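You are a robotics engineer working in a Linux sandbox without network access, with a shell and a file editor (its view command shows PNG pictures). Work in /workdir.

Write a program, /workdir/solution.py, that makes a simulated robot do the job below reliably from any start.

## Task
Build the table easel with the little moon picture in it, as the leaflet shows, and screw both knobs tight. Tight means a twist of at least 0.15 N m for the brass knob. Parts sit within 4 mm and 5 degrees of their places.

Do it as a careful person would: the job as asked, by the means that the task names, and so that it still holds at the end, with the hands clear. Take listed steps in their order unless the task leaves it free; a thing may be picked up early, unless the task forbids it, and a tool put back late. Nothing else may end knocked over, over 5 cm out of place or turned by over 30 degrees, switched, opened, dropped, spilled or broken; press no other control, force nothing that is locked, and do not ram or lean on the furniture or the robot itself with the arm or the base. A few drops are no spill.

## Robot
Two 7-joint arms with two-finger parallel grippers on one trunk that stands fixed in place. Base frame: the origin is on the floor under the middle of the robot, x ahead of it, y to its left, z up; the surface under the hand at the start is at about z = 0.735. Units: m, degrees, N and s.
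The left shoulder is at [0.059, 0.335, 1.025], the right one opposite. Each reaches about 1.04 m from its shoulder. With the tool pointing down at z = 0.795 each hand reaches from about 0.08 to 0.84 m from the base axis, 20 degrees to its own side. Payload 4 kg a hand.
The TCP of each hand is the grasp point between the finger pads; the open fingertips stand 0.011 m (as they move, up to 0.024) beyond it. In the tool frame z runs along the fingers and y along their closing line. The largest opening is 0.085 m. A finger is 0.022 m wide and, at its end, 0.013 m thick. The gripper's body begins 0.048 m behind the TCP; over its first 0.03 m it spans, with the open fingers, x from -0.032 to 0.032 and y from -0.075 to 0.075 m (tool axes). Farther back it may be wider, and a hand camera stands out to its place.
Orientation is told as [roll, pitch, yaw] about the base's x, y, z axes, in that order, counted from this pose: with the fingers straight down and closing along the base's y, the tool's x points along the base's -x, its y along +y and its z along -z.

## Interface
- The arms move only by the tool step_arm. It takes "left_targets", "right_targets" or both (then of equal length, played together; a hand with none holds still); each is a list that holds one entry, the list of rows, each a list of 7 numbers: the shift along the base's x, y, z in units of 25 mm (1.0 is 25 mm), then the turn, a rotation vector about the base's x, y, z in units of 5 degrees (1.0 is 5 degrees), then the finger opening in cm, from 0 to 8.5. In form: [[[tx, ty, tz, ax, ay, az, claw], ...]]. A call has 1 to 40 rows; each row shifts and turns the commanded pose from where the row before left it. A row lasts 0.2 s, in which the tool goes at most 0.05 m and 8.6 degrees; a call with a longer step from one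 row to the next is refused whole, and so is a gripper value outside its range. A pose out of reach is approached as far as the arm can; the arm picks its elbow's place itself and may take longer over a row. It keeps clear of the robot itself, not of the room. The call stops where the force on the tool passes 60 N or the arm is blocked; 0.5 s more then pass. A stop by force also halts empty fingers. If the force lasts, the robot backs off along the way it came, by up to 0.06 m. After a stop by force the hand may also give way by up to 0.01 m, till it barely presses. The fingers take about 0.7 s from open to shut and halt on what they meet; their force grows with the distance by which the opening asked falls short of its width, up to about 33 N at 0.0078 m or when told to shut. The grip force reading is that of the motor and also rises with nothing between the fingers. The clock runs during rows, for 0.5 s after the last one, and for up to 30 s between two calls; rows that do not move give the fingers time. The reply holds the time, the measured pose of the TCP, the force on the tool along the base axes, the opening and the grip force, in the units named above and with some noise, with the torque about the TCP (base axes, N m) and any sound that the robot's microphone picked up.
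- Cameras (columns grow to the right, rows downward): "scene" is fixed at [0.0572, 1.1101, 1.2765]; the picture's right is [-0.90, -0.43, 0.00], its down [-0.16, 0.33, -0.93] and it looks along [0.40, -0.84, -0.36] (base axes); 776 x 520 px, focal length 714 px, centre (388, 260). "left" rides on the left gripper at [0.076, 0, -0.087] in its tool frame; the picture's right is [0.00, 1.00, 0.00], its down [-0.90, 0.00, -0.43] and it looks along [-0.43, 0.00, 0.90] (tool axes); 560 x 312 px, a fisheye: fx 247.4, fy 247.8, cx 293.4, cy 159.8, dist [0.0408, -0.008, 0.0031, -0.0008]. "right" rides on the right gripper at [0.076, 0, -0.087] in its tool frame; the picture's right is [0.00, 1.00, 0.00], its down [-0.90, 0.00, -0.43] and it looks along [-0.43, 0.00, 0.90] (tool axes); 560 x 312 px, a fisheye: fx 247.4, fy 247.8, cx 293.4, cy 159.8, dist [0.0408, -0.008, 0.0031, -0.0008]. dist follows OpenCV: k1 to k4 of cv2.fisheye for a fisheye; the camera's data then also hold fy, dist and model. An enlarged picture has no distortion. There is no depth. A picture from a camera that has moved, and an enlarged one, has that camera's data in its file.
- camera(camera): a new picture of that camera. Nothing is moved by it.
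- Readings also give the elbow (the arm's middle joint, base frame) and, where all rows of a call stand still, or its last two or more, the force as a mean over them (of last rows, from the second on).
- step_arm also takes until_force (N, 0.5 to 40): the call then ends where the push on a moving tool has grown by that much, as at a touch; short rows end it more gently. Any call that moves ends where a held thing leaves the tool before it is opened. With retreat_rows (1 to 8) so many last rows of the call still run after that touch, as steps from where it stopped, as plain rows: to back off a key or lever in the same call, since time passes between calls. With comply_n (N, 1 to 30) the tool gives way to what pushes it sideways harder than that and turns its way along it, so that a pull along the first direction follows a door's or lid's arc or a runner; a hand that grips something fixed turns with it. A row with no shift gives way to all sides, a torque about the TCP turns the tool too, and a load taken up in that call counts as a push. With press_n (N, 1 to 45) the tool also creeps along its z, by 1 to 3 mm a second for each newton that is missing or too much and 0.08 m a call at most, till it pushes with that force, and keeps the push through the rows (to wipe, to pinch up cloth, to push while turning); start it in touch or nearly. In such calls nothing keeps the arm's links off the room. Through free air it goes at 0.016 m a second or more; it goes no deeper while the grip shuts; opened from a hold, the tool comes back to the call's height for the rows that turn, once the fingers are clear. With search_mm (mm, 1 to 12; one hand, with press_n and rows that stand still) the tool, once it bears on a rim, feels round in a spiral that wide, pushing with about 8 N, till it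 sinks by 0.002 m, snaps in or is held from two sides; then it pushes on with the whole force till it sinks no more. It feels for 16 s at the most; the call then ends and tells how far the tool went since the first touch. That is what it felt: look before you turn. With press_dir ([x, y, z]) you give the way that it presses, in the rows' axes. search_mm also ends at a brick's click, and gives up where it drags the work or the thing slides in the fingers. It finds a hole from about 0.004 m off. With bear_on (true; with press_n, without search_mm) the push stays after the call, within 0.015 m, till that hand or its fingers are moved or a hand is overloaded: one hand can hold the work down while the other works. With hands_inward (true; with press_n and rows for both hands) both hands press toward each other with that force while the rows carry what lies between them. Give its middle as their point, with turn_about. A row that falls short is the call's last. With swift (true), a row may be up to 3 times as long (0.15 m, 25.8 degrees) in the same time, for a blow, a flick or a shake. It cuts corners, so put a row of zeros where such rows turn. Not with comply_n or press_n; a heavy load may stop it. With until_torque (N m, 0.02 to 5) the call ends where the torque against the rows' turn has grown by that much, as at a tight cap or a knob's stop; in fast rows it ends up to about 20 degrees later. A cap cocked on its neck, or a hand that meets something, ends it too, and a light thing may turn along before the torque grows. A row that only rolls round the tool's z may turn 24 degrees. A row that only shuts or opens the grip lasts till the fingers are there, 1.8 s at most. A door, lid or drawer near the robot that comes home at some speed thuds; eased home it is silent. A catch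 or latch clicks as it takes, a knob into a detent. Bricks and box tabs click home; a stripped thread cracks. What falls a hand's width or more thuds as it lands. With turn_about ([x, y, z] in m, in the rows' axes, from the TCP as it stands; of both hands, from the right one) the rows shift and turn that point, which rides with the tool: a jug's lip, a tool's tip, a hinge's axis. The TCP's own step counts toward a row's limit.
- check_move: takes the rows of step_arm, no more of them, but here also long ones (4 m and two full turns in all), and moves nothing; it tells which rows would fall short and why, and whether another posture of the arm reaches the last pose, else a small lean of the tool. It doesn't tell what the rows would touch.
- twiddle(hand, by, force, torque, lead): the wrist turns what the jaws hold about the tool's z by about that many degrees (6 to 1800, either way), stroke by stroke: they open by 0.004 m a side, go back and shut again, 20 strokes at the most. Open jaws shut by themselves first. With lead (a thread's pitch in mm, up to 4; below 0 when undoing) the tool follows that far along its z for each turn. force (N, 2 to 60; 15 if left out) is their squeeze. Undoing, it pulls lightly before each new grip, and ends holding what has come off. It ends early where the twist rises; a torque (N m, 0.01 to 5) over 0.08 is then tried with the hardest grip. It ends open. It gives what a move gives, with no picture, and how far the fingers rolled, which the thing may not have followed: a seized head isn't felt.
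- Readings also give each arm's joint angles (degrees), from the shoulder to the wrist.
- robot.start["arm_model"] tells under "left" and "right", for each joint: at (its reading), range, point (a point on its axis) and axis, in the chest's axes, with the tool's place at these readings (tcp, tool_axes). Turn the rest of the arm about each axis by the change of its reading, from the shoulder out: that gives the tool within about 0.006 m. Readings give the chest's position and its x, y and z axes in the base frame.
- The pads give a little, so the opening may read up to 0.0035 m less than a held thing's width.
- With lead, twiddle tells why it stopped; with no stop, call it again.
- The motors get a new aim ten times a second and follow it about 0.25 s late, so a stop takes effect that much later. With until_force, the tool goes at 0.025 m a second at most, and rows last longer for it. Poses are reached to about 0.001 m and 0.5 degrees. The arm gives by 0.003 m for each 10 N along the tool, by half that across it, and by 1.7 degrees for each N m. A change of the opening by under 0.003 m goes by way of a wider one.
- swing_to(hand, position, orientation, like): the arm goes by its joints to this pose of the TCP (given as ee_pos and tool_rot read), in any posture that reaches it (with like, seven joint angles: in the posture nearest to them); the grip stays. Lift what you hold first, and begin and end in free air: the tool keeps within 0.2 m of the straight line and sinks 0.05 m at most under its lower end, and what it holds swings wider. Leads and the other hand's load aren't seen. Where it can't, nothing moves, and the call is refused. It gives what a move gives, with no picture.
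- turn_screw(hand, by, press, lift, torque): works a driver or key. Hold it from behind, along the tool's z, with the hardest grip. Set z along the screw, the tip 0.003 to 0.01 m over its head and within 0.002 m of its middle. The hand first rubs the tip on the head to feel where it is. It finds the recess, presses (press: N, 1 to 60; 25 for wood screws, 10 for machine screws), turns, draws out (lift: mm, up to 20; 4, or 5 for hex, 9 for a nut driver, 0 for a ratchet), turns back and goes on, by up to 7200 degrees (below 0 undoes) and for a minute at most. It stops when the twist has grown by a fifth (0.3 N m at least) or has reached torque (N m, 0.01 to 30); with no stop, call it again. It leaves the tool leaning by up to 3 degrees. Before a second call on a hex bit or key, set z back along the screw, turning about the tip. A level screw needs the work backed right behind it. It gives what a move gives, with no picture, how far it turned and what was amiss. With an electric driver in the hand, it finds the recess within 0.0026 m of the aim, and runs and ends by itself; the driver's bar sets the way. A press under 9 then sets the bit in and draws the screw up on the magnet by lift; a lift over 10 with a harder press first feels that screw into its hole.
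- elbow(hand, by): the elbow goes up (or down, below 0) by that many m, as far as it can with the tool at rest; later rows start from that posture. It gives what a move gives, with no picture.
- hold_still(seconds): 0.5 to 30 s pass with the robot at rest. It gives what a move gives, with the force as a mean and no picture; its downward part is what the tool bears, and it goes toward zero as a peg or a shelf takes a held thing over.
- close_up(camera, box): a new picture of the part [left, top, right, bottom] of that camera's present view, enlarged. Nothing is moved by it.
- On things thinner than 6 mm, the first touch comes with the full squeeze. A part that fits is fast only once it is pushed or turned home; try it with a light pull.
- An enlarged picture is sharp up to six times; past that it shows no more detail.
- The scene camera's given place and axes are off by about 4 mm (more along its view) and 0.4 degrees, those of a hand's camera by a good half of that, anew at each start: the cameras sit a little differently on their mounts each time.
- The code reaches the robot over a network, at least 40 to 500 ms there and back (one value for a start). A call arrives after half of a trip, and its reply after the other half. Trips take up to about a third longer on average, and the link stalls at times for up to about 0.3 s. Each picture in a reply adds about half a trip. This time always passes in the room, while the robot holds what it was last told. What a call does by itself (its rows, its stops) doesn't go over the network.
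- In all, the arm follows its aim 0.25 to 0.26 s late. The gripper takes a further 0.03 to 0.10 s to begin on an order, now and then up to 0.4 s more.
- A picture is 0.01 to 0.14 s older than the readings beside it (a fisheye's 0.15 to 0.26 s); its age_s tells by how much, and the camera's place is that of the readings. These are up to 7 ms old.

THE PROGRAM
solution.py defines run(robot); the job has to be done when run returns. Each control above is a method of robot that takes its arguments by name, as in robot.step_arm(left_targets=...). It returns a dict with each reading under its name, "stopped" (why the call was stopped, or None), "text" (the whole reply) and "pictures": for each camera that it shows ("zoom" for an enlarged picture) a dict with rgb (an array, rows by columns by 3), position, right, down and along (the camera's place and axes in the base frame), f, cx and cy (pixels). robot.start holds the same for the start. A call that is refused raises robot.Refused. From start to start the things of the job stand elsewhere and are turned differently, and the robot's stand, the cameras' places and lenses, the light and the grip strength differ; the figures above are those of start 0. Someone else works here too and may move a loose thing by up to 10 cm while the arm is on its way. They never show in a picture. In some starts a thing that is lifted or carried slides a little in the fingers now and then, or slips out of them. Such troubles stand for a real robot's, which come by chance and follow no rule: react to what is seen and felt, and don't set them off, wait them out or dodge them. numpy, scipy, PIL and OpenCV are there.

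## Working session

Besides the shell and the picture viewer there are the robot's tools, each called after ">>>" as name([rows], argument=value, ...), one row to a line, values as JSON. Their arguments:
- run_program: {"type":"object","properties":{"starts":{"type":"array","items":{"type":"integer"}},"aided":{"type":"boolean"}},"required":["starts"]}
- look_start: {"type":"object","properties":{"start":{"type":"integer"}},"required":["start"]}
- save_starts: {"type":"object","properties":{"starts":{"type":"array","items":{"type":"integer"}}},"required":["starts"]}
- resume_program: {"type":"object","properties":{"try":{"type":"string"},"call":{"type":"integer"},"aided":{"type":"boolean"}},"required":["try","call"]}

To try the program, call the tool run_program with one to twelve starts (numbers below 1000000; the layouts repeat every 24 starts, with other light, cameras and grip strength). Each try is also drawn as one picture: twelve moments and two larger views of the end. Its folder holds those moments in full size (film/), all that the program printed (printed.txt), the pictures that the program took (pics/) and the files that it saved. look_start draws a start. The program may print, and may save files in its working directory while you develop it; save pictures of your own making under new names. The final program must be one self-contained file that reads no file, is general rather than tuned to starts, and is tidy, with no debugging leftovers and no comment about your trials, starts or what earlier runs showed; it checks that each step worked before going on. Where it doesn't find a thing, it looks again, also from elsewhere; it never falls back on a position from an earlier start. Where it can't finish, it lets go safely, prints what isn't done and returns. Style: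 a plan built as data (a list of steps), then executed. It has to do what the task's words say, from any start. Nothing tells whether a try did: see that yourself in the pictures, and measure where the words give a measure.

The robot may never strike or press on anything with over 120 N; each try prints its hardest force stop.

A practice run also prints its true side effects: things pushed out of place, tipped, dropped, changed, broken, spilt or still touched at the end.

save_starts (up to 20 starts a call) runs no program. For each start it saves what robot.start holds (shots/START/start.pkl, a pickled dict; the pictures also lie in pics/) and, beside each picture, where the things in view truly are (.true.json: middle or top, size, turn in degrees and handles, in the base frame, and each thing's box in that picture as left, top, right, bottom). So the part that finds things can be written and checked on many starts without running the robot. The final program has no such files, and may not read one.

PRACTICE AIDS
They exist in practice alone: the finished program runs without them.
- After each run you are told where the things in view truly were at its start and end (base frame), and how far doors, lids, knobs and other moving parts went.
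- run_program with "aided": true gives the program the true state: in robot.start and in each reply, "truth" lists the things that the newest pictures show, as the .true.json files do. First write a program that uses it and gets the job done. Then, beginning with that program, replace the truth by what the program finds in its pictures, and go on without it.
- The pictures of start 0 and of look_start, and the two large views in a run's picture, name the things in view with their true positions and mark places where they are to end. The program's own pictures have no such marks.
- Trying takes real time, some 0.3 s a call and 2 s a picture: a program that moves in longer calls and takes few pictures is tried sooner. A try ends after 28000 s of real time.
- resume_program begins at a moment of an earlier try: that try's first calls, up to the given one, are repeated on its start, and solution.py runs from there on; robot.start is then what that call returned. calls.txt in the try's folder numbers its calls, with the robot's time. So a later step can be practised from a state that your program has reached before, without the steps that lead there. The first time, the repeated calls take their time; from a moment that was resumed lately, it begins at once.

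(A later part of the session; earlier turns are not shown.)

```bash
cd /workdir; cat src/50_handling.py
```

```text
# ---------------------------------------------------------------- grips and carrying

Grip = namedtuple('Grip', 'pose width cost')
Hold = namedtuple('Hold', 'cost arm grip rise')
Move = namedtuple('Move', 'arm part grip rise target way place')
STAND_OFF = shift(z=-0.06)
LIFT = 0.012
GENTLE = 0.007
IN_HAND = (2, 0.8, 2, 0.5, 2, 0.5)
SQUARE_IN_HAND = (2, 0.4, 0.5, 0.02, 0.02, 0.02)
SMALL_SLIPS = [shift(x * MM, 0, z * MM) @ spin(Y, turn) for x, z, turn in (
    (0, 0, 0), (8, 0, 0), (-8, 0, 0), (0, 7, 0), (0, 0, 8), (0, 0, -8))]
WIDE_SLIPS = [shift(x * MM, 0, z * MM) @ about(0.015 * Z, spin(Y, turn))
              for turn in (0, 9, -9, 18, -18, 27, -27, 36, -36) for x in (0, 8, -8, 16, -16) for z in (0, 7, 14)]


def pinches(floor, width, spots, turns, leans, low=0.002, beyond=0.007):
    """Grips in a part's frame. The fingertips end `low` over a floor frame, around a spot (x, y, cost) of it.

    At turn 0 they close along the floor's y, with the camera toward -x; a lean above 0 raises the camera.
    Leaning fingers reach up to `beyond` past the spot.
    """
    grips = []
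    for (x, y, cost), turn, (rank, lean) in itertools.product(spots, turns, enumerate(leans)):
        tip = shift(-np.clip(lean * 0.0003, -beyond, beyond), 0, low + 0.011 * abs(np.sin(np.radians(lean))))
        pose = floor @ shift(x, y) @ spin(Z, turn) @ tip @ spin(Y, lean) @ DOWN @ shift(z=-fingertip(width))
        grips.append(Grip(pose, width, cost + 0.1 * rank))
    return grips


def slat_grips(*sections):
    """Grips across a slat, whichever way up it lies; a section is (roll, middle, floor, width), in mm."""
    return [grip for roll, y, z, width in sections
            for grip in pinches(spin(X, roll) @ shift(0, y * MM, z * MM), width * MM, MIDDLE, BOTH_WAYS,
                                (0, 15, -15, 30, -30, 45, 58))]


def knob_grips():
    """Grips for a knob that stands or lies, and slanting ones that turn it from the one way to the other."""
    on_side, on_dome = (inverse(rest) for _, rest in KNOB.rests[1:])
    grips = pinches(np.eye(4), KNOB_WIDTH, CENTRE, ALL_ROUND, (0, 20, -20, 35, -35, 50))
    grips += pinches(on_dome, KNOB_WIDTH, CENTRE, ALL_ROUND, (0,))
    for turn in ALL_ROUND:
        grips += pinches(spin(Z, turn) @ on_side, KNOB_WIDTH, [(0.006, 0, 0)], BOTH_WAYS, (0,))
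    for floor, (leans, beyond) in itertools.product((shift(z=-KNOB_DROP), on_dome),
                                                    (((55, 62), 0.005), ((-35, -28), 0.002))):
        grips += pinches(floor, KNOB_WIDTH, [(0, 0, 0.3)], ALL_ROUND, leans, beyond=beyond)
    return grips


BOTH_WAYS = (0, 180)
KNOB_WIDTH, KNOB_DROP = 0.0255, 0.004
CENTRE = [(0, 0, 0)]
MIDDLE = [(0, 0, 0), (0.02, 0, 0.2), (-0.02, 0, 0.2)]
ALONG_MAST = [(0.1, 0, 0), (0.085, 0, 0.15), (0.12, 0, 0.15), (0.14, 0, 0.4), (0.07, 0, 0.5)]
MOUNTING_GRIPS = {
    MAST: pinches(inverse(MAST.rest), 0.014, ALONG_MAST, [180], (-25, -12, 0, 10))
    + pinches(inverse(MAST.rest), 0.014, ALONG_MAST, [0], (25, 12, 0, 40, -10)),
    LEDGE: pinches(shift(y=-0.0075), 0.043, CENTRE, BOTH_WAYS, (0,), low=0.0012),
    PICTURE: pinches(shift(z=0.086), 0.015, MIDDLE, BOTH_WAYS, (0, 15, -15)),
    BAR: pinches(shift(y=-0.0075), 0.043, MIDDLE, BOTH_WAYS, (0, 15, -15, 30, -30)),
    KNOB: pinches(np.eye(4), KNOB_WIDTH, CENTRE, ALL_ROUND, (0,)),
}
SHIFTING_GRIPS = {
    BASE: pinches(SEAT @ shift(z=-0.027), 0.034, CENTRE, BOTH_WAYS, (0, 20, -20)),
    MAST: pinches(inverse(MAST.rest), 0.014, [(0.085, 0, 0), (0.05, 0, 0.3), (0.12, 0, 0.3), (0.02, 0, 0.6)],
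                  BOTH_WAYS, (0, 25, -25)),
    LEDGE: slat_grips((0, -7.5, 0, 43), (180, 7.5, -9, 43), (-90, -6, -8, 12), (90, 9, 7, 18)),
    PICTURE: MOUNTING_GRIPS[PICTURE],
    HOLDER: (pinches(np.eye(4), 0.08, [(0, -0.029, 0)], [-90], (50, 60))
             + pinches(np.eye(4), 0.08, [(0, -0.029, 0.1)], [90], (-30, -22, -38))),
    BAR: slat_grips((0, -7.5, 0, 43), (180, 7.5, -18, 43), (-90, -9, -8, 18), (90, 9, 7, 18)),
    KNOB: knob_grips(),
}


def picking(part_pose, grip, rise):
    pick = part_pose @ grip.pose
    return [pick @ STAND_OFF, pick, *(change @ pick for change in rise)]


def placing(target, grip, way):
    put = target @ grip.pose
    return [target @ shift(*offset) @ grip.pose for offset in way] + [put, put @ STAND_OFF]


def room_to_open(arm, grip, poses, obstacles):
    """How wide the fingers have room to open at all of these poses; 0 if there is no room or no reach."""
    if all(arm.strain(pose) < np.inf for pose in poses):
        for opening in (min(OPEN, grip.width + 0.018), min(OPEN, grip.width + 0.008)):
            hand = hand_boxes(opening) + finger_boxes(grip.width)
            if all(hand.at(pose).gap(obstacles, 0.01) > 0.4 * MM for pose in poses):
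                return opening
    return 0


def lifting(work, part, height):
    """The changes of pose by which a part is taken up; one that has caught on the easel is levelled and drawn off."""
    if caught_at(work, part.shape, part.pose) is None:
        return [shift(z=height if part.carrier or part.shape.lies_flat(part.pose) else 0.04)]
    seat, axis = work.one(BASE).pose @ SEAT, part.pose[:3, 2]
    up = seat[:3, 2]
    level = shift(*up * MAST_X[1] * np.linalg.norm(cross(axis, up))) @ about(part.middle, tipping(axis, up))
    fitting = FITTINGS[part.shape]
    rest = fitting.places[0][2, 3] + fitting.way[0][2] - (inverse(seat) @ level @ part.pose)[2, 3]
    return [level, shift(*up * max(rest, LIFT)) @ level]


def holds(work, part, grips, height=LIFT):
    """The ways to take hold of a part and lift it, the best first; none if something lies on it."""
    load, rise, found = work.load(part), lifting(work, part, height), []
    if part.carrier is None and len(rise) == 1 and load.at(shift(z=0.008) @ part.pose).gap(work.solids(part)) < -2 * MM:
        return found
    for arm in work.arms:
        obstacles = work.obstacles(arm, part)
        for grip in grips:
            picks = picking(part.pose, grip, rise)
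            opening = room_to_open(arm, grip, picks, obstacles)
            if opening and hand_boxes(opening).at(grip.pose).gap(load) > 0:
                cost = (grip.cost + 0.3 * (opening < min(OPEN, grip.width + 0.01)) + max(map(arm.strain, picks))
                        + distance(arm.pose, picks[1]) + angle_between(arm.pose, picks[1]) / 900)
                found.append(Hold(cost, arm, grip, rise))
    return sorted(found, key=lambda hold: hold.cost)


def choose_move(work, part, ways_to_hold, targets, way, place=None, suits=lambda target: True):
    """The easiest way to carry a part to one of the targets, rehearsed from end to end, or None."""
    obstacles, options = {arm: work.obstacles(arm, part) for arm in work.arms}, []
    for (cost, arm, grip, rise), target in itertools.product(ways_to_hold, targets):
        cost += max(map(arm.strain, placing(target, grip, way))) + angle_between(part.pose, target) / 400
        if cost < np.inf:
            options.append((cost, Move(arm, part, grip, rise, target, way, place)))
    roomy = (move for _, move in sorted(options, key=lambda option: option[0])
             if room_to_open(move.arm, move.grip, placing(move.target, move.grip, way), obstacles[move.arm]))
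    return first(move for move in itertools.islice(roomy, 16)
                 if suits(move.target) and rehearse_move(move, work.load(part), obstacles[move.arm]))


def rehearse_move(move, load, obstacles):
    arm, hand = move.arm, hand_boxes(move.grip.width)
    picks, puts = picking(move.part.pose, move.grip, move.rise), placing(move.target, move.grip, move.way)

    def straight(joints, poses):
        path = [pose for a, b in zip(poses, poses[1:]) for pose in glide(a, b)]
        return rehearse(arm, joints, path, hand, obstacles, 0)

    found = route(arm, arm.pose, arm.joints, picks[0], hand_boxes(OPEN), obstacles + load.at(move.part.pose))
    joints = found and straight(found[1], picks)
    laden = hand + load.at(inverse(move.grip.pose))
    found = joints is not None and route(arm, picks[-1], joints, puts[0], laden, obstacles)
    return bool(found) and straight(found[1], puts) is not None


def free_sites(work, part, stance, turns):
    """Poses on the table where a part would rest clear of everything; near, roomy ones in easy reach first."""
    load, others = work.load(part), work.solids(part) + work.room.at(shift(z=-0.02))
    if work.holder_home is not None and part.shape is not HOLDER:
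        others += HOLDER.boxes.at(work.holder_home)
    here, options, taken = apply(stance, part.shape.middle) * (1, 1, 0) + TABLE_Z * Z, [], []
    spots = table_grid(((work.edge + 0.03, work.edge + 0.32), (-0.4, 0.45)), 0.02, 0).reshape(-1, 3)
    for spot, (rank, turn) in itertools.product(spots, enumerate(turns)):
        pose = frame(spot) @ spin(Z, turn) @ frame(-here) @ stance
        gap = load.at(pose).gap(others, 0.06)
        if gap > 0.007 and load.at(pose).corners()[..., 0].min() > work.edge + 0.012:
            slack = work.arm_at(spot[1]).slack(frame(spot + 0.12 * Z) @ DOWN)
            cost = np.linalg.norm(spot - here) + 0.1 * rank / len(turns) - 1.5 * gap + 4 * max(0.0, 0.03 - slack)
            options.append((cost, pose))
    for _, pose in sorted(options, key=lambda option: option[0]):
        if all(distance(pose, other) > 0.025 or angle_between(pose, other) > 10 for other in (part.pose, *taken)):
            taken.append(pose)
            yield pose


def choose_carry(work, part, site, ways_to_hold=None):
    """A move that stands a loose part at a site on the table, or None."""
    ways_to_hold = ways_to_hold or holds(work, part, SHIFTING_GRIPS[part.shape])
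    return choose_move(work, part, ways_to_hold, [site], [LIFT * site[2, :3]])


def choose_shift(work, part, suits, turns=None):
    """A move that stands a loose part at some free site where `suits()` holds, or None."""
    def suitable(site):
        with part.supposed_at(site):
            return suits()

    turns = turns or ([0, 15, -15] if part.shape is HOLDER else [0, 45, -45, 90, -90, 180])
    ways_to_hold = holds(work, part, SHIFTING_GRIPS[part.shape])
    sites = free_sites(work, part, part.shape.laid(part.pose)[1], turns) if ways_to_hold else ()
    sites = filter(suitable, itertools.islice(sites, 100))
    return first(choose_carry(work, part, site, ways_to_hold) for site in itertools.islice(sites, 12))


def tumbles(work, part):
    """The ways to hold a part and turn it a quarter nearer to its usual rest, each with the pose that it then has."""
    turns = part.shape.laid(part.pose)[0]
    for hold, quarter in itertools.product(holds(work, part, SHIFTING_GRIPS[part.shape]), (90, -90)):
        fewer, stance = part.shape.laid(part.pose @ hold.grip.pose @ spin(Y, quarter) @ inverse(hold.grip.pose))
        if fewer < turns and (stance @ hold.grip.pose)[2, 2] < -0.4:
            yield hold, shift(z=KNOB_DROP * (part.shape is KNOB and not fewer)) @ stance


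def choose_righting(work, part):
    """A move that brings a part which has fallen over nearer to its usual rest, or None."""
    def leads_on(site):
        with part.supposed_at(site):
            return part.shape.laid(site)[0] == 0 or first(tumbles(work, part))

    def tumble(hold, stance):
        sites = list(itertools.islice(free_sites(work, part, stance, ALL_ROUND), 240))
        return choose_move(work, part, [hold], sites, [LIFT * stance[2, :3]], suits=leads_on)

    return (first(itertools.starmap(tumble, itertools.islice(tumbles(work, part), 8)))
            or choose_shift(work, part, lambda: first(tumbles(work, part))))


def make_room(work, wanted, bystanders):
    """A move that takes one of these parts out of the way of a wanted move; that move itself if none is in its way."""
    arm, load = wanted.arm, work.load(wanted.part)
    poses = picking(wanted.part.pose, wanted.grip, wanted.rise) + placing(wanted.target, wanted.grip, wanted.way)
    needed = Boxes.join(hand_boxes(OPEN).at(pose) for pose in poses) + load.at(wanted.target)

    def spares(part):
        with work.without([other for other in bystanders if other is not part]):
            obstacles = work.obstacles(arm, wanted.part)
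        return (work.load(part).at(part.pose).gap(load.at(wanted.target)) > 0.007
                and room_to_open(arm, wanted.grip, poses, obstacles) and rehearse_move(wanted, load, obstacles))

    in_the_way = [part for part in bystanders if not spares(part)]
    return first(choose_shift(work, part, lambda: part.boxes().gap(needed) > 0.025 and spares(part))
                 for part in in_the_way) if in_the_way else wanted


def choose_clearing(work, subject, choose):
    """A move that sets aside a part which keeps `choose` from finding a move for the subject, or None."""
    bystanders = sorted((part for part in work.loose() if not subject.rides(part)),
                        key=lambda part: part.boxes().gap(subject.boxes(), 0.3) + 0.2 * (part.shape is HOLDER))
    for count in range(1, len(bystanders) + 1):
        with work.without(bystanders[:count]):
            wanted = choose()
        if wanted:
            return make_room(work, wanted, bystanders[:count])
    return None


def lies_elsewhere(work, part, views, spread, pivot=None):
    """Whether the views show plainly that a long part is somewhere else along its own length than was thought."""
    def rated(slide):
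        pose = fit(shape, part.pose @ frame(slide * shape.lengthwise), views, screens, spread, pivot, MEDIUM)
        return support(shape, pose, views, screens, 0.8)

    if part.shape not in (MAST, LEDGE, PICTURE, BAR):
        return False
    shape, screens = work.whole(part), work.screens(part)
    evidence, share = rated(0)
    return share < 0.35 or max(rated(side * cm / 100)[0] for side in (-1, 1) for cm in range(2, 10)) > evidence + 6


def check_loose(work, part, views, spread):
    """Fit a part that is about to be gripped; it counts as lost if it is not about where it was."""
    picture = work.one(PICTURE)
    if part is picture:
        seen = work.refit(part, views, (6, 6, 0.3, 3, 0.1, 4), part.pose, windows=COARSE[1:])
    else:
        seen = work.refit(part, views, spread, windows=MEDIUM)
    seen = seen and not lies_elsewhere(work, part, views, spread)
    if not seen and picture.carrier is part and work.refit(picture, views, spread, windows=MEDIUM):
        find_holder(work, views)
    elif not seen:
        part.lost = True
        raise Trouble(f'the {part.shape.name} is no longer where it was')


def find_in_hand(work, arm, views):
    """Measure how the held part sits in the fingers, also if it has slid far; 0 if that is not plain to see."""
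    part = work.held(arm)
    if part.shape is KNOB:
        views = views[:1]
        share = work.refit(part, views, SQUARE_IN_HAND, arm.pose, windows=FINE)
        if share > 0.82:
            return share
    share = work.refit(part, views, IN_HAND, arm.pose, SMALL_SLIPS, MEDIUM)
    return share if share > 0.7 else work.refit(part, views, IN_HAND, arm.pose, WIDE_SLIPS, MEDIUM) or share


def pick_up(work, move):
    """Look at the part from near by, grip it and lift it."""
    arm, part, grip = move.arm, move.part, move.grip
    riders = [other for other in work.parts if other.rides(part)]
    work.aim(arm, riders, 0.26, (10, 25, 40), like=part.pose @ grip.pose)
    check_loose(work, part, [work.picture(arm, riders)], (6, 6, 0.05, 0.02, 0.02, 4))
    work.go(arm, part.pose @ grip.pose @ STAND_OFF)
    check_loose(work, part, [work.picture(arm, riders)], (1.5, 1.5, 0.05, 0.02, 0.02, 0.7))
    if part.shape is HOLDER and work.holder_home is None:
        work.holder_home = part.pose
    pick = part.pose @ grip.pose
    opening = room_to_open(arm, grip, [pick], work.obstacles(arm, part))
    if not opening:
        raise Trouble(f'there is no room to grip the {part.shape.name}')
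    work.set_claw(arm, opening)
    work.settle(arm, pick @ shift(z=-0.035))
    blocked = work.feel(arm, pick, 6) > 3 * MM
    if not blocked:
        work.set_claw(arm, GENTLE if part.shape is PICTURE else 0.0)
    miss = (inverse(arm.pose) @ pick)[:3, 3] * (1, 0, 1)
    part.origin = part.pose, part.carrier, grip
    part.put(arm.pose @ frame(miss) @ inverse(grip.pose), arm)
    if (blocked or not 0.6 * grip.width < arm.width < grip.width + 2 * MM
            or lies_elsewhere(work, part, [work.picture(arm, [part])], IN_HAND, arm.pose)):
        part.put(*part.origin[:2])
        part.lost = True
        open_and_leave(work, arm, opening)
        raise Trouble(f'the fingers did not close on the {part.shape.name} as they should')
    work.gripped[arm] = arm.width
    stops = [arm.aim, *(change @ arm.aim for change in move.rise)]
    work.drive(arm, [pose for a, b in zip(stops, stops[1:]) for pose in glide(a, b, step=0.012, angle=1.5)], rest=0)


def open_and_leave(work, arm, opening):
    """Ease off, open the fingers and draw the hand back."""
    work.drive(arm, [arm.pose], rest=0)
    work.set_claw(arm, opening)
    work.drive(arm, glide(arm.aim, arm.aim @ STAND_OFF, step=0.015))


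def release(work, arm, grip, carrier=None):
    opening = room_to_open(arm, grip, [arm.pose], work.obstacles(arm)) or min(OPEN, grip.width + 0.008)
    work.let_go(arm, carrier)
    open_and_leave(work, arm, opening)


def set_down(work, arm, grip, site, height=LIFT, carrier=None):
    """Stand the held part at a site, coming from so high above it and allowing for how it sits in the fingers."""
    part = work.held(arm)
    held_as, hover = part.local, shift(z=height) @ site
    work.go(arm, hover @ inverse(held_as))
    find_in_hand(work, arm, [work.picture(arm, [part])])
    if part.shape.near(part.local, held_as, 3 * MM, 2.5):
        part.local = held_as
    elif found := work.way(arm, hover @ inverse(part.local)):
        work.travel(arm, found[0])
    put = shift(z=-height) @ arm.aim
    if not work.feel(arm, shift(z=0.005) @ put, 3):
        work.feel(arm, shift(z=-0.003) @ put, 2, pace=0.001)
    release(work, arm, grip, carrier)
    part.pose = site if carrier else part.shape.laid(site)[1]


def put_back(work, arm):
    """Return the held part to where it was taken from; if that is no free place on the table, to one that is."""
    part = work.held(arm)
    origin, carrier, grip = part.origin
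    if part.shape is PICTURE:
        return set_down(work, arm, grip, origin, 0.04, carrier)
    stance, obstacles = part.shape.laid(origin)[1], work.obstacles(arm)
    free = part.shape.lies_flat(origin) and work.load(part).at(origin).gap(work.solids(part)) > -MM
    for site in itertools.chain([stance] if free else [], itertools.islice(free_sites(work, part, stance, ALL_ROUND), 240)):
        hover = shift(z=LIFT) @ site @ inverse(part.local)
        if room_to_open(arm, grip, [hover, hover @ STAND_OFF], obstacles) and work.way(arm, hover):
            return set_down(work, arm, grip, site)
    raise Trouble(f'there is no place to put the {part.shape.name} down')


def carry(work, move):
    pick_up(work, move)
    set_down(work, move.arm, move.grip, move.target)
```

```bash
cd /workdir; cat src/60_finding.py; cat dev/tail.py
```

```text
# ---------------------------------------------------------------- finding the parts

KIT = (BASE, PICTURE, LEDGE, BAR, MAST, MAST, KNOB, KNOB)
MORE_SPOTS = ((0.25, 0.1), (0.25, 0.35), (0.05, 0.15), (0.1, -0.15), (0.1, -0.42), (0.3, 0.22), (0.12, 0.5))


def look_down(work, x, y, lean=0):
    """A wide picture of the table around a point, which is given from the table's front edge."""
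    arm = work.arm_at(y)
    work.go(arm, arm.within_reach(viewpoint(np.array([work.edge + x, y, TABLE_Z]), 0.43, 0, lean, 180)))
    return work.picture(arm)


def find_table(work):
    """Find the table's front edge and the leaflet that stands on it."""
    views = []
    for x, y, yaw in ((0.55, 0.22, 90), (0.5, 0.25, 180)):
        for arm in work.arms:
            work.go(arm, viewpoint(np.array([x, y * arm.side, TABLE_Z]), 0.45, 0, 0, yaw * arm.side))
        views += [work.picture(arm) for arm in work.arms]
    table = best_fit(TABLE, [on_table(x, 0, 0) for x in np.arange(0.2, 0.7, 0.015)], views, Boxes(), 3.5,
                     spread=(20, 0.01, 0.01, 0.01, 0.01, 0.3))
    if table is None:
        raise Trouble('the edge of the table is not in sight')
    work.edge = table[0, 3]
    for arm in work.arms:
        arm.park = viewpoint(np.array([work.edge + 0.15, 0.28 * arm.side, TABLE_Z]), 0.45, -45 * arm.side, 12, 180)
        work.park(arm)
    work.views = views + [work.picture(arm) for arm in work.arms]
    guesses = [on_table(work.edge + x, y, -90) for x in (0.21, 0.235) for y in np.arange(-0.45, 0.15, 0.02)]
    leaflet = best_fit(LEAFLET, guesses, work.views, Boxes(), 3.5, spread=(20, 20, 0.05, 0.02, 0.02, 3))
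    if leaflet is None:
        raise Trouble('the leaflet is not in sight')
    work.leaflet = LEAFLET.boxes.at(leaflet)
    work.room = TABLE.boxes.at(on_table(work.edge, 0, 0)) + work.leaflet.grown(0.004)


def more_and_more(work, views):
    """The views as they are, and then again and again with one more, from another place."""
    yield views
    for spot in MORE_SPOTS:
        views.append(look_down(work, *spot, lean=10))
        yield views


def search_table(work, shape, views, part=None, tolerance=0.6):
    """Find a thing that rests on the table in its usual way."""
    for views in more_and_more(work, views):
        pose = search(shape, views, work.screens(part), work.area, tolerance)
        if pose is not None:
            return pose
    raise Trouble(f'the {shape.name} is not in sight')


def calibrate(work, base, views):
    """Find how each camera sits on its hand, from near views of the base."""
    for arm in work.arms:
        for yaw, lean, azimuth in ((180, 15, 0), (90, 25, -90), (250, 10, -45)):
            work.go(arm, arm.within_reach(viewpoint(base.middle, 0.24, azimuth * arm.side, lean, yaw * arm.side)))
            views = views + [work.picture(arm, [base])]
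        work.park(arm)
    base.pose = fit(BASE, base.pose, views, work.leaflet, windows=(8, 6, 4, 3, 2, 1, 1), calibrate=True)
    if min(support(BASE, base.pose, [view], work.leaflet, 1.5)[1] for view in views[-6:]) < ENOUGH_EDGES:
        raise Trouble('the base did not stay in its place')


def find_holder(work, views):
    """Fit the holder that the picture stands in; where it does not show well, it is taken to be right under it."""
    picture = work.one(PICTURE)
    standing = picture.pose
    if not work.all(HOLDER):
        work.parts.append(Part(HOLDER, standing))
    holder = work.one(HOLDER)
    holder.pose, holder.lost = HOLDER.laid(standing)[1], False
    picture.put(standing, None)
    work.refit(holder, views, (3, 3, 0.05, 0.02, 0.02, 1), holder.pose,
               [shift(x * MM) for x in (0, 6, -6, 12, -12, 18, -18)], FINE)
    picture.put(standing, holder)


def find_parts(work):
    """Find every part of the kit, and note where other things stand."""
    views, work.views, work.parts = work.views, [], []
    for x, ys in ((0.16, (0.62, 0.42, 0.08)), (0.12, (-0.08, -0.42))):
        views += [look_down(work, x, y) for y in ys]
        work.park(work.arm_at(ys[0]))
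    for shape in KIT:
        work.parts.append(Part(shape, search_table(work, shape, views, tolerance=3.5 if shape is BASE else 0.6)))
        if shape is BASE:
            calibrate(work, work.one(BASE), views)
        if shape is PICTURE:
            find_holder(work, views)
    work.room += clutter(views, work.solids() + work.leaflet, ((work.edge + 0.005, work.edge + 0.435), (-0.8, 0.9)))


# ---------------------------------------------------------------- finding a part again

def free_places(work, shape):
    taken = [part.place for part in work.all(shape)]
    return [place for place in FITTINGS[shape].places if not any(place is other for other in taken)]


def caught_at(work, shape, pose):
    """The free place on the easel that a thing at this pose is part of the way into, or None."""
    for place in free_places(work, shape) if shape in FITTINGS else ():
        local = inverse(work.one(BASE).pose @ SEAT @ place) @ pose
        x, y, height = apply(local, shape.middle) - shape.middle
        if np.hypot(x, y) < 0.015 and -0.005 < height < FITTINGS[shape].entry + 0.03 and local[2, 2] > 0.9:
            return place
    return None


def search_anyhow(work, part, views, area, ruled_out, roughly):
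    """The pose of a part that may lie any way up, on other things or on its way into the easel; or None."""
    shape, screens, seat = part.shape, work.screens(part), work.one(BASE).pose @ SEAT
    taken = work.room.at(shift(z=-0.005)) + ruled_out
    enough, lowest = (0.4, TABLE_Z - 0.012) if roughly else (0.6, TABLE_Z - 0.003)

    def allowed(pose):
        gap = shape.boxes.at(pose).gap(screens)
        rests = gap > -6 * MM and (gap < 8 * MM or shape.near(pose, shape.laid(pose)[1], 8 * MM, 12))
        return (apply(pose, shape.edges[:, 0])[:, 2].min() > lowest and has_room(shape, pose, taken)
                and (rests or caught_at(work, shape, pose) is not None))

    ways = ((0, 0), (0, 0.012), (0, 0.03), (0, 0.055)) if shape is KNOB else ((0, 0), (0, 0.014), (6, 0), (13, 0), (22, 0))
    stances = [(rest, slope, height) for _, rest in shape.rests for slope, height in ways
               if shape.boxes.at(rest).corners()[..., 2].max() < 0.05 or not (slope or height)]
    guesses = list(itertools.islice(filter(allowed, guess(shape, stances, views, screens, area)), 100))
    guesses += [seat @ place @ shift(z=height) @ about(shape.middle, tilt) for place in free_places(work, shape)
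                for height in np.arange(0, FITTINGS[shape].entry + 0.012, 0.011)
                for tilt in (np.eye(4), spin(Y, 6), spin(Y, -6), spin(X, 12))]
    return best_fit(shape, guesses, views, screens, 0.8, allowed, enough, spread=ANYHOW,
                    windows=MEDIUM if shape is KNOB else COARSE)


def look_around(work, part):
    """Near pictures of a part, from three sides."""
    idle = [arm for arm in work.arms if not work.held(arm)]
    arm, views = max(idle, key=lambda arm: arm.slack(frame(part.middle) @ DOWN)), []
    for leans in ((10, 25), (35, 50), (35, 50)):
        work.aim(arm, [part], 0.27, leans, lambda sight: -sum(sight @ view.pose[:3, 2] for view in views))
        views.append(work.picture(arm, [part]))
    return views


def note_how_it_lies(work, part, views):
    """A part that was found may lie flat on the table, stand in its holder, or have dropped into its place."""
    flat, place = part.shape.laid(part.pose)[1], caught_at(work, part.shape, part.pose)
    if place is not None:
        in_base = SEAT @ FITTINGS[part.shape].settling @ place
        if sits(work, part, in_base, views):
            part.carrier, part.local, part.place = work.one(BASE), in_base, place
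    elif part.shape.near(part.pose, flat, 2.5 * MM, 10):
        part.pose = flat
        work.refit(part, views, NUDGED, windows=FINE)
        if part.shape is PICTURE and abs(flat[2, 3] - TABLE_Z - PICTURE.rest[2, 3]) < 0.1 * MM:
            find_holder(work, views)


def find_fallen(work, part, views):
    """Find a part however it lies: roughly from above, and then from near by."""
    ruled_out = Boxes()
    for views in more_and_more(work, views):
        pose = search_anyhow(work, part, views, work.area, ruled_out, roughly=True)
        if pose is not None:
            part.put(pose, None)
            near, area = look_around(work, part), [(at - 0.13, at + 0.13) for at in part.middle[:2]]
            pose = search_anyhow(work, part, near, area, Boxes(), roughly=False)
            if pose is not None:
                part.pose = pose
                return note_how_it_lies(work, part, near)
            ruled_out += part.boxes()
    raise Trouble(f'the {part.shape.name} is not in sight')


def has_moved(work, part, views):
    """Whether the views show the place of a loose part, but not the part."""
    screens, core = work.screens(part), apply(part.pose, part.shape.core)
    in_sight = max(view.shows(core, screens).mean() for view in views) > 0.7
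    return in_sight and support(work.whole(part), part.pose, views, screens, 2.0)[1] < 0.4


def review(work):
    """Get ready for a move: find the parts that are not where they were, and park the hands, empty."""
    idle = [arm for arm in work.arms if not work.held(arm)]
    for arm in idle:
        work.park(arm)
    views = [work.picture(arm) for arm in idle]
    for part in work.parts:
        if part.place is None and part.shape is not HOLDER and not any(map(part.rides, work.arms)):
            part.lost = part.lost or has_moved(work, part, views)
    picture, holder = work.one(PICTURE), work.one(HOLDER)
    if picture.carrier is holder:
        picture.lost = holder.lost = picture.lost or holder.lost
    for part in work.parts:
        if part.lost and not any(map(part.rides, work.arms)):
            if part.shape in FITTINGS:
                find_fallen(work, part, views)
            else:
                part.pose = search_table(work, work.whole(part), views, part, 1.5)
            part.lost = False
    for arm in work.arms:
        if work.held(arm):
            put_back(work, arm)
        work.park(arm)
    if len(idle) < len(work.arms):
        review(work)




# ================= development wrapper =================
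import pickle, sys, time, traceback, io, glob, os, warnings
warnings.filterwarnings('ignore', message='Gimbal')
_RESUME = None  # (run folder, checkpoint name)
_run = run
class _P(pickle.Pickler):
    def persistent_id(s, o):
        if isinstance(o, Shape): return ('shape', o.name)
        if isinstance(o, _Log): return ('robot',)
        if isinstance(o, np.ndarray) and o.shape == (4, 4):
            for i, f in enumerate(FITTINGS.values()):
                for j, p in enumerate(f.places):
                    if p is o: return ('place', i, j)
        if isinstance(o, (Part, Arm, Workplace, Boxes, View)): return None
    def reducer_override(s, o):
        return NotImplemented
class _U(pickle.Unpickler):
    def find_class(s, m, n):
        return globals()[n] if n in ('Part', 'Arm', 'Workplace', 'Boxes', 'View', 'Grip', 'Move') else super().find_class(m, n)
    def persistent_load(s, p):
        if p[0] == 'shape': return next(v for v in globals().values() if isinstance(v, Shape) and v.name == p[1])
        if p[0] == 'robot': return _state['robot']
        return list(FITTINGS.values())[p[1]].places[p[2]]
_state = {}
def _note(*a):
    with open('trace.txt', 'a') as f: print(*a, file=f)
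def _fmt(pose):
    return '(%.1f %.1f %.1f | %.1f %.1f %.1f)' % (*(pose[:3, 3] * 1e3), *Rotation.from_matrix(pose[:3, :3]).as_euler('xyz', degrees=True))
class _Log:
    def __init__(s, robot, start=None, n=0):
        s.r, s.start, s.Refused, s.n, s.clock, s.truth = robot, start or robot.start, robot.Refused, n, 0, None
    def __getattr__(s, name):
        def call(**k):
            s.n += 1
            who = '/'.join(f.name for f in traceback.extract_stack()[-7:-1] if f.name not in ('order', 'call', '<lambda>', 'run', '_run', 'wrapped'))
            try: r = getattr(s.r, name)(**k)
            except s.Refused as e:
                _note(s.n, name, 'REFUSED', e, who); raise
            s.clock = r.get('clock', s.clock)
            opts = {a: (np.round(v, 3).tolist() if not isinstance(v, str) else v) for a, v in k.items() if 'targets' not in a}
            line = ''
            for h in ('left', 'right'):
                if (h + '_targets' in k or k.get('hand') == h) and h + '_ee_pos' in r:
                    line += ' %s n%d p%s r%s F%s T%s w%.1f' % (h[0].upper(), len(k.get(h + '_targets', [[]])[0]), np.round(np.array(r[h + '_ee_pos']) * 1e3, 1).tolist(), r[h + '_tool_rot'], r[h + '_ft_force'], r[h + '_wrist_torque'], r[h + '_gripper_width'] * 1e3)
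            extra = [l for l in r['text'].split('\n') if not l.startswith(("left_", "right_", "clock", "chest", "truth", "stopped")) and 'joints allow' not in l and 'as far as the arm can: row 1' not in l and l.strip()] if name not in ('close_up', 'camera') else ''
            _note(s.n, 't%.1f' % s.clock, name, opts or '', line, 'STOP[%s]' % r['stopped'].replace('the force on the tool changed by as much as was asked', 'touch').replace('; the commanded pose now lies on the row\'s line, as far along as the tool got', '').replace('stopped in ', '').replace('; the commanded pose is now the measured one', '') if r.get('stopped') else '', str(extra)[:400] if extra else '', '<%s>' % who)
            if name in ('close_up', 'camera') and r.get('truth'):
                s.truth = r['truth']
                with open('truth.pkl', 'ab') as f: pickle.dump((s.n, r['truth']), f)
            return r
        return call
_refit = Workplace.refit
def wrapped(self, part, views, *a, **k):
    before = part.pose
    ok = _refit(self, part, views, *a, **k)
    sh = [round(float(support(self.whole(part), part.pose, [v], self.screens(part))[1]), 2) for v in views[-4:]]
    _note('   refit', part.shape.name, round(float(ok), 2) or False, _fmt(part.pose), 'moved', _fmt(inverse(before) @ part.pose), sh)
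    with open('fits.pkl', 'ab') as f:
        pickle.dump(dict(n=self.robot.n, name=part.shape.name, ok=ok, before=before, pose=part.pose, views=[(v.n, v.mount.copy(), v.blockers.poses, v.blockers.halves) for v in views],
                         parts=[(p.shape.name, p.pose) for p in self.parts], k=self.parts.index(part) if part in self.parts else -1), f)
    return ok
Workplace.refit = wrapped
_picture = Workplace.picture
def _pic(self, arm, *a, **k):
    v = _picture(self, arm, *a, **k); v.n = self.robot.n
    with open('view%d.pkl' % v.n, 'wb') as f:
        pickle.dump(dict(n=v.n, arm=arm.name, given=v.given, focal=v.focal, centre=v.centre, jpg=cv2.imencode('.jpg', _state['rgb'], [cv2.IMWRITE_JPEG_QUALITY, 97, cv2.IMWRITE_JPEG_SAMPLING_FACTOR, cv2.IMWRITE_JPEG_SAMPLING_FACTOR_444])[1], blockers=(v.blockers.poses, v.blockers.halves), mount=arm.mount.copy(),
                         parts=[(p.shape.name, p.pose) for p in self.parts]), f)
    return v
Workplace.picture = _pic
_vinit = View.__init__
def _vi(self, picture, *a):
    _state['rgb'] = picture['rgb']; _vinit(self, picture, *a)
View.__init__ = _vi
_sits = sits
def sits(work, part, in_base, views):
    ok = _sits(work, part, in_base, views)
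    target, tilt = work.one(BASE).pose @ in_base, 0.02 if part.shape is KNOB else 2
    pose = fit(part.shape, target, views, work.screens(part), spread=(2, 2, 3, tilt, tilt, tilt), pivot=target @ frame(part.shape.middle), windows=MEDIUM)
    _note('   sits', part.shape.name, ok, _fmt(inverse(target @ frame(part.shape.middle)) @ pose @ frame(part.shape.middle)), [round(float(support(part.shape, pose, [v], work.screens(part), 1.0)[1]), 2) for v in views])
    return ok
_search_anyhow = search_anyhow
def search_anyhow(work, part, views, *a, **k):
    t0 = time.process_time(); pose = _search_anyhow(work, part, views, *a, **k)
    _note('   anyhow', part.shape.name, [v.n for v in views], pose is not None and (_fmt(pose), part.shape.laid(pose)[0], part.shape.lies_flat(pose), [round(float(support(part.shape, pose, [v], work.screens(part), 0.8)[1]), 2) for v in views]), 'cpu%.0f' % (time.process_time() - t0))
    return pose
_pick_up = pick_up
def pick_up(work, move):
    _note('   MOVE', move.part.shape.name, move.arm.name, 'grip', _fmt(move.grip.pose), 'from', _fmt(move.part.pose), 'to', _fmt(move.target), 'mount' if move.place is not None else 'SHIFT')
    return _pick_up(work, move)
def _checkpointed(k, step):
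    def action(work, *a):
        _note('==', k, step.words, 'call', work.robot.n, 'cpu%.0f' % time.process_time())
        try:
            state = dict(work.__dict__); state.pop('views', None)
            sys.modules.setdefault(Part.__module__, type(sys)('m')).__dict__.update({c.__name__: c for c in (Part, Arm, Workplace, Boxes, View, Grip, Move)})
            with open('cp%d.pkl' % work.robot.n, 'wb') as f: _P(f).dump((k, state, work.robot.start))
        except Exception as e: _note('no checkpoint', repr(e))
        try: return step.action(work, *a)
        except Exception as e:
            _note('!! TROUBLE' if isinstance(e, Trouble) else '!! TROUBLE CRASH ' + traceback.format_exc(), e, '/'.join(f.name for f in traceback.extract_tb(e.__traceback__)[1:])); raise
        finally:
            for p in work.parts: _note('     ', p.shape.name, _fmt(p.pose), 'placed' if p.place is not None else '', 'lost' if p.lost else '')
    return step._replace(action=action)
def run(robot):
    global PLAN, Workplace
    np.set_printoptions(suppress=True, linewidth=200, precision=3)
    steps = [_checkpointed(k, s) for k, s in enumerate(PLAN)]
    log = _state['robot'] = _Log(robot)
    if _RESUME:
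        with open('%s/cp%d.pkl' % _RESUME, 'rb') as f: _, state, log.start = _U(f).load()
        log.n = _RESUME[1]
        def init(self, robot): self.__dict__.update(state); self.views = []; _FIX(self)
        Workplace.__init__ = init
    PLAN[:] = steps[:_LAST]
    if _EXP:
        def exp(work):
            r = work.robot.hold_still(seconds=0.5)
            for a in work.arms: a.read(r); a.aim = a.pose; a.claw = min(OPEN, a.width)
            _state['done'] = True; _EXP(work)
        PLAN[:] = [Step('experiment', exp, (), lambda w: 'done' in _state)]
    try: _run(log)
    except Exception:
        print(sys.exc_info()[1], '/'.join('%s:%d' % (f.name, f.lineno) for f in traceback.extract_tb(sys.exc_info()[2])[3:]))
    _note('END t', log.clock, 'calls', log.n, 'cpu', time.process_time())
_LAST = None
_FIX = lambda work: None
_EXP = None
```

```bash
cd /workdir; cat src/25_vision.py; ls runs | tail -30; ls dev
```

```text
# ---------------------------------------------------------------- vision

ENOUGH_EDGES = 0.55
DARK, GLARE = 25, 245
ON_TABLE = (20, 20, 0.05, 0.02, 0.02, 15)
NUDGED = (2, 2, 0.05, 0.02, 0.02, 1.5)
ANYHOW = (20, 20, 6, 6, 6, 15)
COARSE = (12, 8, 5, 3, 2, 1)
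MEDIUM = (5, 3, 2, 1)
FINE = (3, 2, 1.2, 0.8)
MOUNT_SPREAD = np.r_[1.7 * MM, 1.7 * MM, 3 * MM, np.radians((0.2, 0.2, 0.2))]


def twist_pose(twist):
    return frame(twist[:3], rodrigues(twist[3:]))


class View:
    """An enlarged picture. `mount` is its camera's error (shift, turn), shared by all its pictures."""

    def __init__(self, picture, mount, blockers):
        axes = np.array([picture['right'], picture['down'], picture['along']]).T
        self.given = frame(picture['position'], Rotation.from_matrix(axes).as_matrix())
        self.mount, self.blockers = mount, blockers
        self.focal, self.centre = picture['f'], np.array([picture['cx'], picture['cy']]) - 0.5
        self.image = cv2.GaussianBlur(picture['rgb'].astype(np.float32), (0, 0), 0.7)
        pixels = self.image[::8, ::8].reshape(-1, 3)
        colourfulness = np.ptp(pixels, axis=1) / (pixels.max(1) + 1)
        dull = (colourfulness <= np.percentile(colourfulness, 50)) & (pixels.max(1) < GLARE)
        self.grey = np.median(pixels[dull], axis=0) + 1 if dull.any() else np.full(3, 200.0)

    @property
    def pose(self):
        return self.given @ twist_pose(self.mount)

    def project(self, points):
        local = apply(inverse(self.pose), points)
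        return self.focal * local[..., :2] / np.maximum(local[..., 2:], 1e-4) + self.centre

    def pixels_per_mm(self, point):
        return self.focal * MM / max(apply(inverse(self.pose), point)[2], 0.08)

    def shows(self, points, blockers):
        pixels = self.project(points)
        shown = ((pixels > 5) & (pixels < np.array(self.image.shape[1::-1]) - 6)).all(1)
        shown[shown] = ~(self.blockers + blockers).hide(points[shown], self.pose[:3, 3])
        return shown

    def sample(self, pixels):
        """The colours at a two-dimensional array of pixel places."""
        return cv2.remap(self.image, pixels.astype(np.float32), None, cv2.INTER_LINEAR,
                         borderMode=cv2.BORDER_REPLICATE)

    def tint(self, pixels):
        """Hue, saturation and brightness, relative to the grey of the picture; glare counts as very bright."""
        colours = self.sample(pixels)
        colours = colours / self.grey * (1 + (colours.max(2, keepdims=True) > GLARE))
        return cv2.split(cv2.cvtColor(colours.astype(np.float32), cv2.COLOR_RGB2HSV))

    def edges_near(self, pixels, along, window):
        """How far across its direction each edge really is, and how plainly it shows (0 to 1)."""
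        steps = np.arange(-window - 2, window + 2.1, 0.5)
        across = pixels[:, None] + (along[:, ::-1] * (-1, 1))[:, None] * steps[:, None]
        profile = sum(self.sample(across + k * along[:, None]) for k in (-1.5, 0, 1.5)) / 3
        slope = np.linalg.norm(profile[:, 2:] - profile[:, :-2], axis=2) / (profile[:, 1:-1].mean(2) + DARK)
        before, here, after = slope[:, :-2], slope[:, 1:-1], slope[:, 2:]
        merit = np.sqrt(here) * np.exp(-(steps[2:-2] / window) ** 2) * ((here >= before) & (here > after))
        best = np.arange(len(pixels)), merit.argmax(1)
        finer = (before - after)[best] / ((before + after - 2 * here)[best] - 1e-9) / 4
        plainness = ((here[best] - 0.025) / 0.075).clip(0, 1) * (merit[best] > 0)
        return steps[2:-2][best[1]] + finer.clip(-1, 1), plainness


def match(shape, pose, view, blockers, window):
    """The edges of a thing in one view: points, directions in the picture, misses and weights."""
    points, tangents = shape.outline(apply(inverse(pose), view.pose[:3, 3]))
    points, tangents = apply(pose, points), tangents @ pose[:3, :3].T
    shown = view.shows(points, blockers)
    points, pixels = points[shown], view.project(points[shown])
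    along = unit(view.project(points + 1e-4 * tangents[shown]) - pixels)
    misses, weights = view.edges_near(pixels, along, window) if len(points) else (np.zeros(0),) * 2
    return points, along, misses, weights


def fit(shape, pose, views, blockers, spread=ON_TABLE, pivot=None, windows=COARSE, calibrate=False):
    """Move a pose till the thing's edges lie on those in the views.

    spread (mm and degrees, in the pivot's axes) tells how far it may be off, windows (mm) how far
    to look for an edge in each round. With calibrate, the cameras' mounts are fitted too.
    """
    pivot = frame(apply(pose, shape.middle)) if pivot is None else pivot
    local, twist = inverse(pivot) @ pose, np.zeros(6)
    mounts = list({id(view.mount): view.mount for view in views}.values()) if calibrate else []
    spread = np.r_[np.multiply(spread[:3], MM), np.radians(spread[3:]), np.tile(MOUNT_SPREAD, len(mounts))]
    for window in windows:
        found = []
        for view in views:
            width = max(2.0, window * view.pixels_per_mm(apply(pose, shape.middle)))
            points, along, miss, weight = match(shape, pose, view, blockers, width)
            camera = view.pose
            seen, across = apply(inverse(camera), points), along[:, ::-1] * (-1, 1)
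            rate = view.focal / seen[:, 2:] * np.c_[across, -(across * seen[:, :2]).sum(1) / seen[:, 2]]
            push = rate @ camera[:3, :3].T @ pivot[:3, :3]
            columns = [push, np.cross(apply(inverse(pivot), points), push)]
            columns += [-np.c_[rate, np.cross(seen, rate)] * (view.mount is mount) for mount in mounts]
            found.append((np.hstack(columns), miss, weight, np.full(len(miss), width)))
        rows, misses, weights, widths = map(np.concatenate, zip(*found))
        step, state = np.zeros(len(spread)), np.concatenate([twist, *mounts])
        for scale in (1.0, 0.5, 0.3, 0.2):
            trust = weights / (1 + ((misses - rows @ step) / np.maximum(widths * scale, 0.5)) ** 2)
            step = np.linalg.solve((rows.T * trust) @ rows + np.diag(spread ** -2.0),
                                   (rows.T * trust) @ misses - state / spread ** 2)
        for k, unknown in enumerate([twist, *mounts]):
            unknown += step[6 * k:6 * k + 6]
        pose = pivot @ twist_pose(twist) @ local
    return pose


def support(shape, pose, views, blockers, tolerance=0.6):
    """How well the views bear out a pose: the weight of the evidence, and the share of edges found."""
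    hits, coloured = [], [0.5]
    for view in views:
        width = max(1.2, tolerance * view.pixels_per_mm(apply(pose, shape.middle)))
        points, _, misses, weights = match(shape, pose, view, blockers, 2 * width)
        if len(points):
            washed_out = (weights < 0.3) & (view.sample(view.project(points)[None])[0, :, 1] > GLARE)
            hits.extend((weights * np.exp(-(misses / width) ** 2 / 2))[~washed_out])
        core = apply(pose, shape.core)
        core = core[view.shows(core, blockers)]
        if shape.colour and len(core):
            coloured.extend(shape.colour(*view.tint(view.project(core)[None]))[0])
    found = sum(hits) * min(1.0, 2 * np.mean(coloured))
    return found - 0.45 * len(hits), found / max(len(hits), 25)


def best_fit(shape, guesses, views, blockers, tolerance=0.6, allowed=lambda pose: True, enough=ENOUGH_EDGES, **options):
    """Of several guesses, the fitted pose that the views bear out best, or None; in a near tie, the first."""
    poses = list(filter(allowed, (fit(shape, guess, views, blockers, **options) for guess in filter(allowed, guesses))))
    rated = [(*support(shape, pose, views, blockers, tolerance), k) for k, pose in enumerate(poses)]
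    borne_out = [(evidence + 2 * (k == 0), k) for evidence, share, k in rated if share > enough]
    return poses[max(borne_out)[1]] if borne_out else None


def overhang(pose, view):
    """How far along its x a picture really is from a pose, going by where its white top ends under the camera."""
    side, beyond = np.sign(apply(inverse(pose), view.pose[:3, 3])[0]), np.arange(-15, 15, 0.25)
    lines = apply(pose, np.array([[(side * (75 + x), y, 110) for x in beyond] for y in (-2, 0, 2)]) * MM)
    light = view.sample(view.project(lines)).mean((0, 2))
    dim = light < 0.9 * np.median(light[:16])
    return side * beyond[dim.argmax()] * MM if dim.any() else 0.0


def table_grid(area, cell, height):
    x, y = np.meshgrid(np.arange(*area[0], cell), np.arange(*area[1], cell))
    return np.dstack([x, y, np.full_like(x, TABLE_Z + height)])


def shown_on_grid(view, grid, blockers, every=4):
    coarse = grid[every // 2::every, every // 2::every]
    shown = view.shows(coarse.reshape(-1, 3), blockers).reshape(coarse.shape[:2])
    return cv2.resize(shown.astype(np.float32), grid.shape[1::-1])


def peaks(score, count, apart):
    score = score.copy()
    for _ in range(count):
        _, best, _, (column, row) = cv2.minMaxLoc(score)
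        if best > 0.15:
            yield best, (row, column)
        cv2.circle(score, (column, row), apart, 0, -1)


def edge_maps(views, blockers, grid):
    """For each of eight directions, how plainly the views show an edge at the points of a level grid."""
    maps, seen = np.zeros((8, *grid.shape[:2]), np.float32), 0
    for view in views:
        flat, shown = np.log(view.sample(view.project(grid)) + 60), shown_on_grid(view, grid, blockers)
        gx, gy = cv2.Sobel(flat, -1, 1, 0), cv2.Sobel(flat, -1, 0, 1)
        slopes = [np.linalg.norm(gx * np.sin(a) - gy * np.cos(a), axis=2) for a in np.arange(8) * np.pi / 8]
        for k in range(8):
            plain = ((slopes[k] - slopes[k - 4] - 0.15) / 0.6).clip(0, 1).astype(np.float32)
            maps[k] += shown * cv2.GaussianBlur(cv2.dilate(plain, None), (0, 0), 0.8)
        seen = seen + shown
    return maps / np.maximum(seen, 1)


def top_rim(shape, rest):
    """Points and directions of the edges round the top of a thing at rest."""
    points = apply(rest, shape.edges[:, 0])
    tangents, one, other = (shape.edges[:, k] @ rest[:3, :3].T for k in (1, 2, 3))
    level = tangents.any(1) & (np.abs(tangents[:, 2]) < 0.3) & (np.maximum(one[:, 2], other[:, 2]) > 0.7)
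    rim = level & (points[:, 2] > points[level, 2].max() - 0.007)
    return points[rim], tangents[rim]


def guess_by_outline(shape, stances, views, blockers, area, cell=0.0025, layer=0.005):
    """Scored poses at which the rim of the thing's top lies on edges in the views.

    A stance is a rest, the slope at which the thing leans, and its height over the table.
    """
    spots, pad, yaws = table_grid(area, cell, 0), int(0.1 / cell), np.arange(0, 360, 5)
    rows, columns = spots.shape[:2]

    @functools.lru_cache(None)
    def maps(level):
        return np.pad(edge_maps(views, blockers, spots + level * layer * Z), ((0, 0), (pad, pad), (pad, pad)))

    for rest, slope, height in stances:
        points, tangents = top_rim(shape, rest)
        middle = (points.max(0) + points.min(0)) / 2
        lean = shift(z=height + middle[2] + np.ptp(points[:, 0]) / 2 * np.sin(np.radians(slope))) @ spin(Y, slope)
        rim, scores = apply(lean, points - middle), []
        for yaw in yaws:
            cells = np.round(apply(spin(Z, yaw), rim) / (cell, cell, layer)).astype(int) + (pad, pad, 0)
            ways = np.round((heading(tangents.T) + yaw) / 22.5).astype(int) % 8
            scores.append(sum(maps(level)[way, j:j + rows, i:i + columns] for (i, j, level), way in zip(cells, ways)))
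        for (score, at), flip in itertools.product(peaks(np.max(scores, axis=0) / len(rim), 5, int(0.015 / cell)), (0, 180)):
            yaw = yaws[np.argmax([found[at] for found in scores])]
            yield score, on_table(*spots[at][:2], yaw) @ lean @ spin(Z, flip) @ shift(*-middle) @ rest


def guess_by_colour(shape, stances, views, blockers, area, cell=0.0025):
    """Scored poses at which a small round thing lies on a spot of its colour."""
    for rest, _, height in stances:
        middle = apply(rest, shape.middle)
        grid = table_grid(area, cell, height + middle[2])
        shown = [shown_on_grid(view, grid, blockers) for view in views]
        spots = sum(s * shape.colour(*view.tint(view.project(grid))) for s, view in zip(shown, views))
        spots = spots / np.maximum(sum(shown), 1)
        spots = cv2.GaussianBlur(spots, (0, 0), 0.006 / cell) - cv2.GaussianBlur(spots, (0, 0), 0.02 / cell)
        for score, at in peaks(spots, 4, int(0.02 / cell)):
            for turn in range(0, 360, 120 if abs(rest[2, 2]) > 0.5 else 45):
                yield score, on_table(*grid[at][:2], turn) @ shift(2 * MM, 0, height) @ shift(*-middle[:2]) @ rest


def guess(shape, stances, views, blockers, area):
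    """Poses at which a thing may lie in an area of the table, the likeliest first."""
    scored = (guess_by_colour if shape is KNOB else guess_by_outline)(shape, stances, views, blockers, area)
    return [pose for _, pose in sorted(scored, key=lambda option: -option[0])]


def has_room(shape, pose, blockers):
    return shape.boxes.at(pose).gap(blockers) > -6 * MM


def search(shape, views, blockers, area, tolerance=0.6):
    """The pose of a thing that rests somewhere on the table in its usual way, or None."""
    top, where = shape.top
    guesses = [pose @ inverse(where) for pose in guess(top, [(shape.rest @ where, 0, 0)], views, blockers, area)]
    return best_fit(shape, guesses, views, blockers, tolerance, lambda pose: has_room(shape, pose, blockers),
                    windows=MEDIUM if shape is KNOB else COARSE)


def clutter(views, known, area, cell=0.005, coarse=4):
    """Columns that hold all the colourful things on the table which are not among the known ones."""
    grid = table_grid(area, cell, 0)
    heights, verdicts = np.zeros(grid.shape[:2], np.float32), []
    for view in views:
        hue, saturation, brightness = view.tint(view.project(grid))
        colourful = (saturation > 0.25) & (brightness > 0.5) & ((hue < 185) | (hue > 260))
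        colourful = cv2.dilate(cv2.erode(colourful.astype(np.float32), np.ones((2, 2))), None)
        verdicts.append((2 * colourful - 1) * (shown_on_grid(view, grid, known.grown(0.008), 1) > 0.5))
    standing = np.ones(grid.shape[:2], bool)
    for height in np.arange(0.01, 0.14, 0.01):
        votes = []
        for view, verdict in zip(views, verdicts):
            eye = view.pose[:3, 3]
            behind = eye + (grid - eye) * (eye[2] - TABLE_Z) / (eye[2] - TABLE_Z - height)
            places = (behind - grid[0, 0])[..., :2] / cell
            votes.append(cv2.remap(verdict, places.astype(np.float32), None, cv2.INTER_NEAREST))
        filled = (np.min(votes, axis=0) >= 0) & (np.sum(votes, axis=0) >= 2)
        heights[filled & standing] = height + 0.01
        standing &= cv2.dilate(filled.astype(np.uint8), np.ones((5, 5))) > 0
    tops = cv2.dilate(heights, np.ones((coarse, coarse)), anchor=(0, 0))[::coarse, ::coarse]
    middles = grid[::coarse, ::coarse][tops > 0] + (coarse - 1) * cell / 2 * (X + Y)
    return Boxes([frame(middle) for middle in middles],
                 [(coarse * cell / 2, coarse * cell / 2, top) for top in tops[tops > 0]])


028_start24
028_start25
028_start26
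028_start28
028_start29
028_start30
028_start32
028_start36
028_start37
028_start41
028_start43
028_start51
029_start48
029_start49
029_start50
029_start52
029_start53
029_start54
029_start55
029_start56
029_start59
029_start63
029_start65
029_start67
030_start72
030_start75
030_start79
030_start83
031_start29
031_start83
c1.py
c2.py
c3.py
c4.py
catch.py
ds.py
e1.py
e2.py
e3.py
e4.py
e5.py
fin.py
g1.py
g2.py
iktest.py
k1.py
k2.py
k3.py
kall.sh
kcp.py
kin.py
kst.py
lay.py
lib.py
meas.py
meas2.py
meas3.py
mont.py
p1.pkl
p2.py
p3.py
p4.py
p5.py
p6.py
ph.py
plan_view.py
prof.py
rl.py
show.py
slides.py
slips.py
src_v3
src_v4a
src_v4b
sub.py
t1.py
t2.py
t3.py
t4.py
t5.py
t6.py
t7.py
t8.py
t9.py
tail.py
tr.sh
tw.py
u1.py
u2.py
u3.py
u4.py
u5.py
u6.py
u7.py
u8.py
u9.py
v1.py
v1b.py
v2.py
v3.py
v4.py
w6.py
why.py
why2.py
whyh.py
x1.py
xlib.py
```

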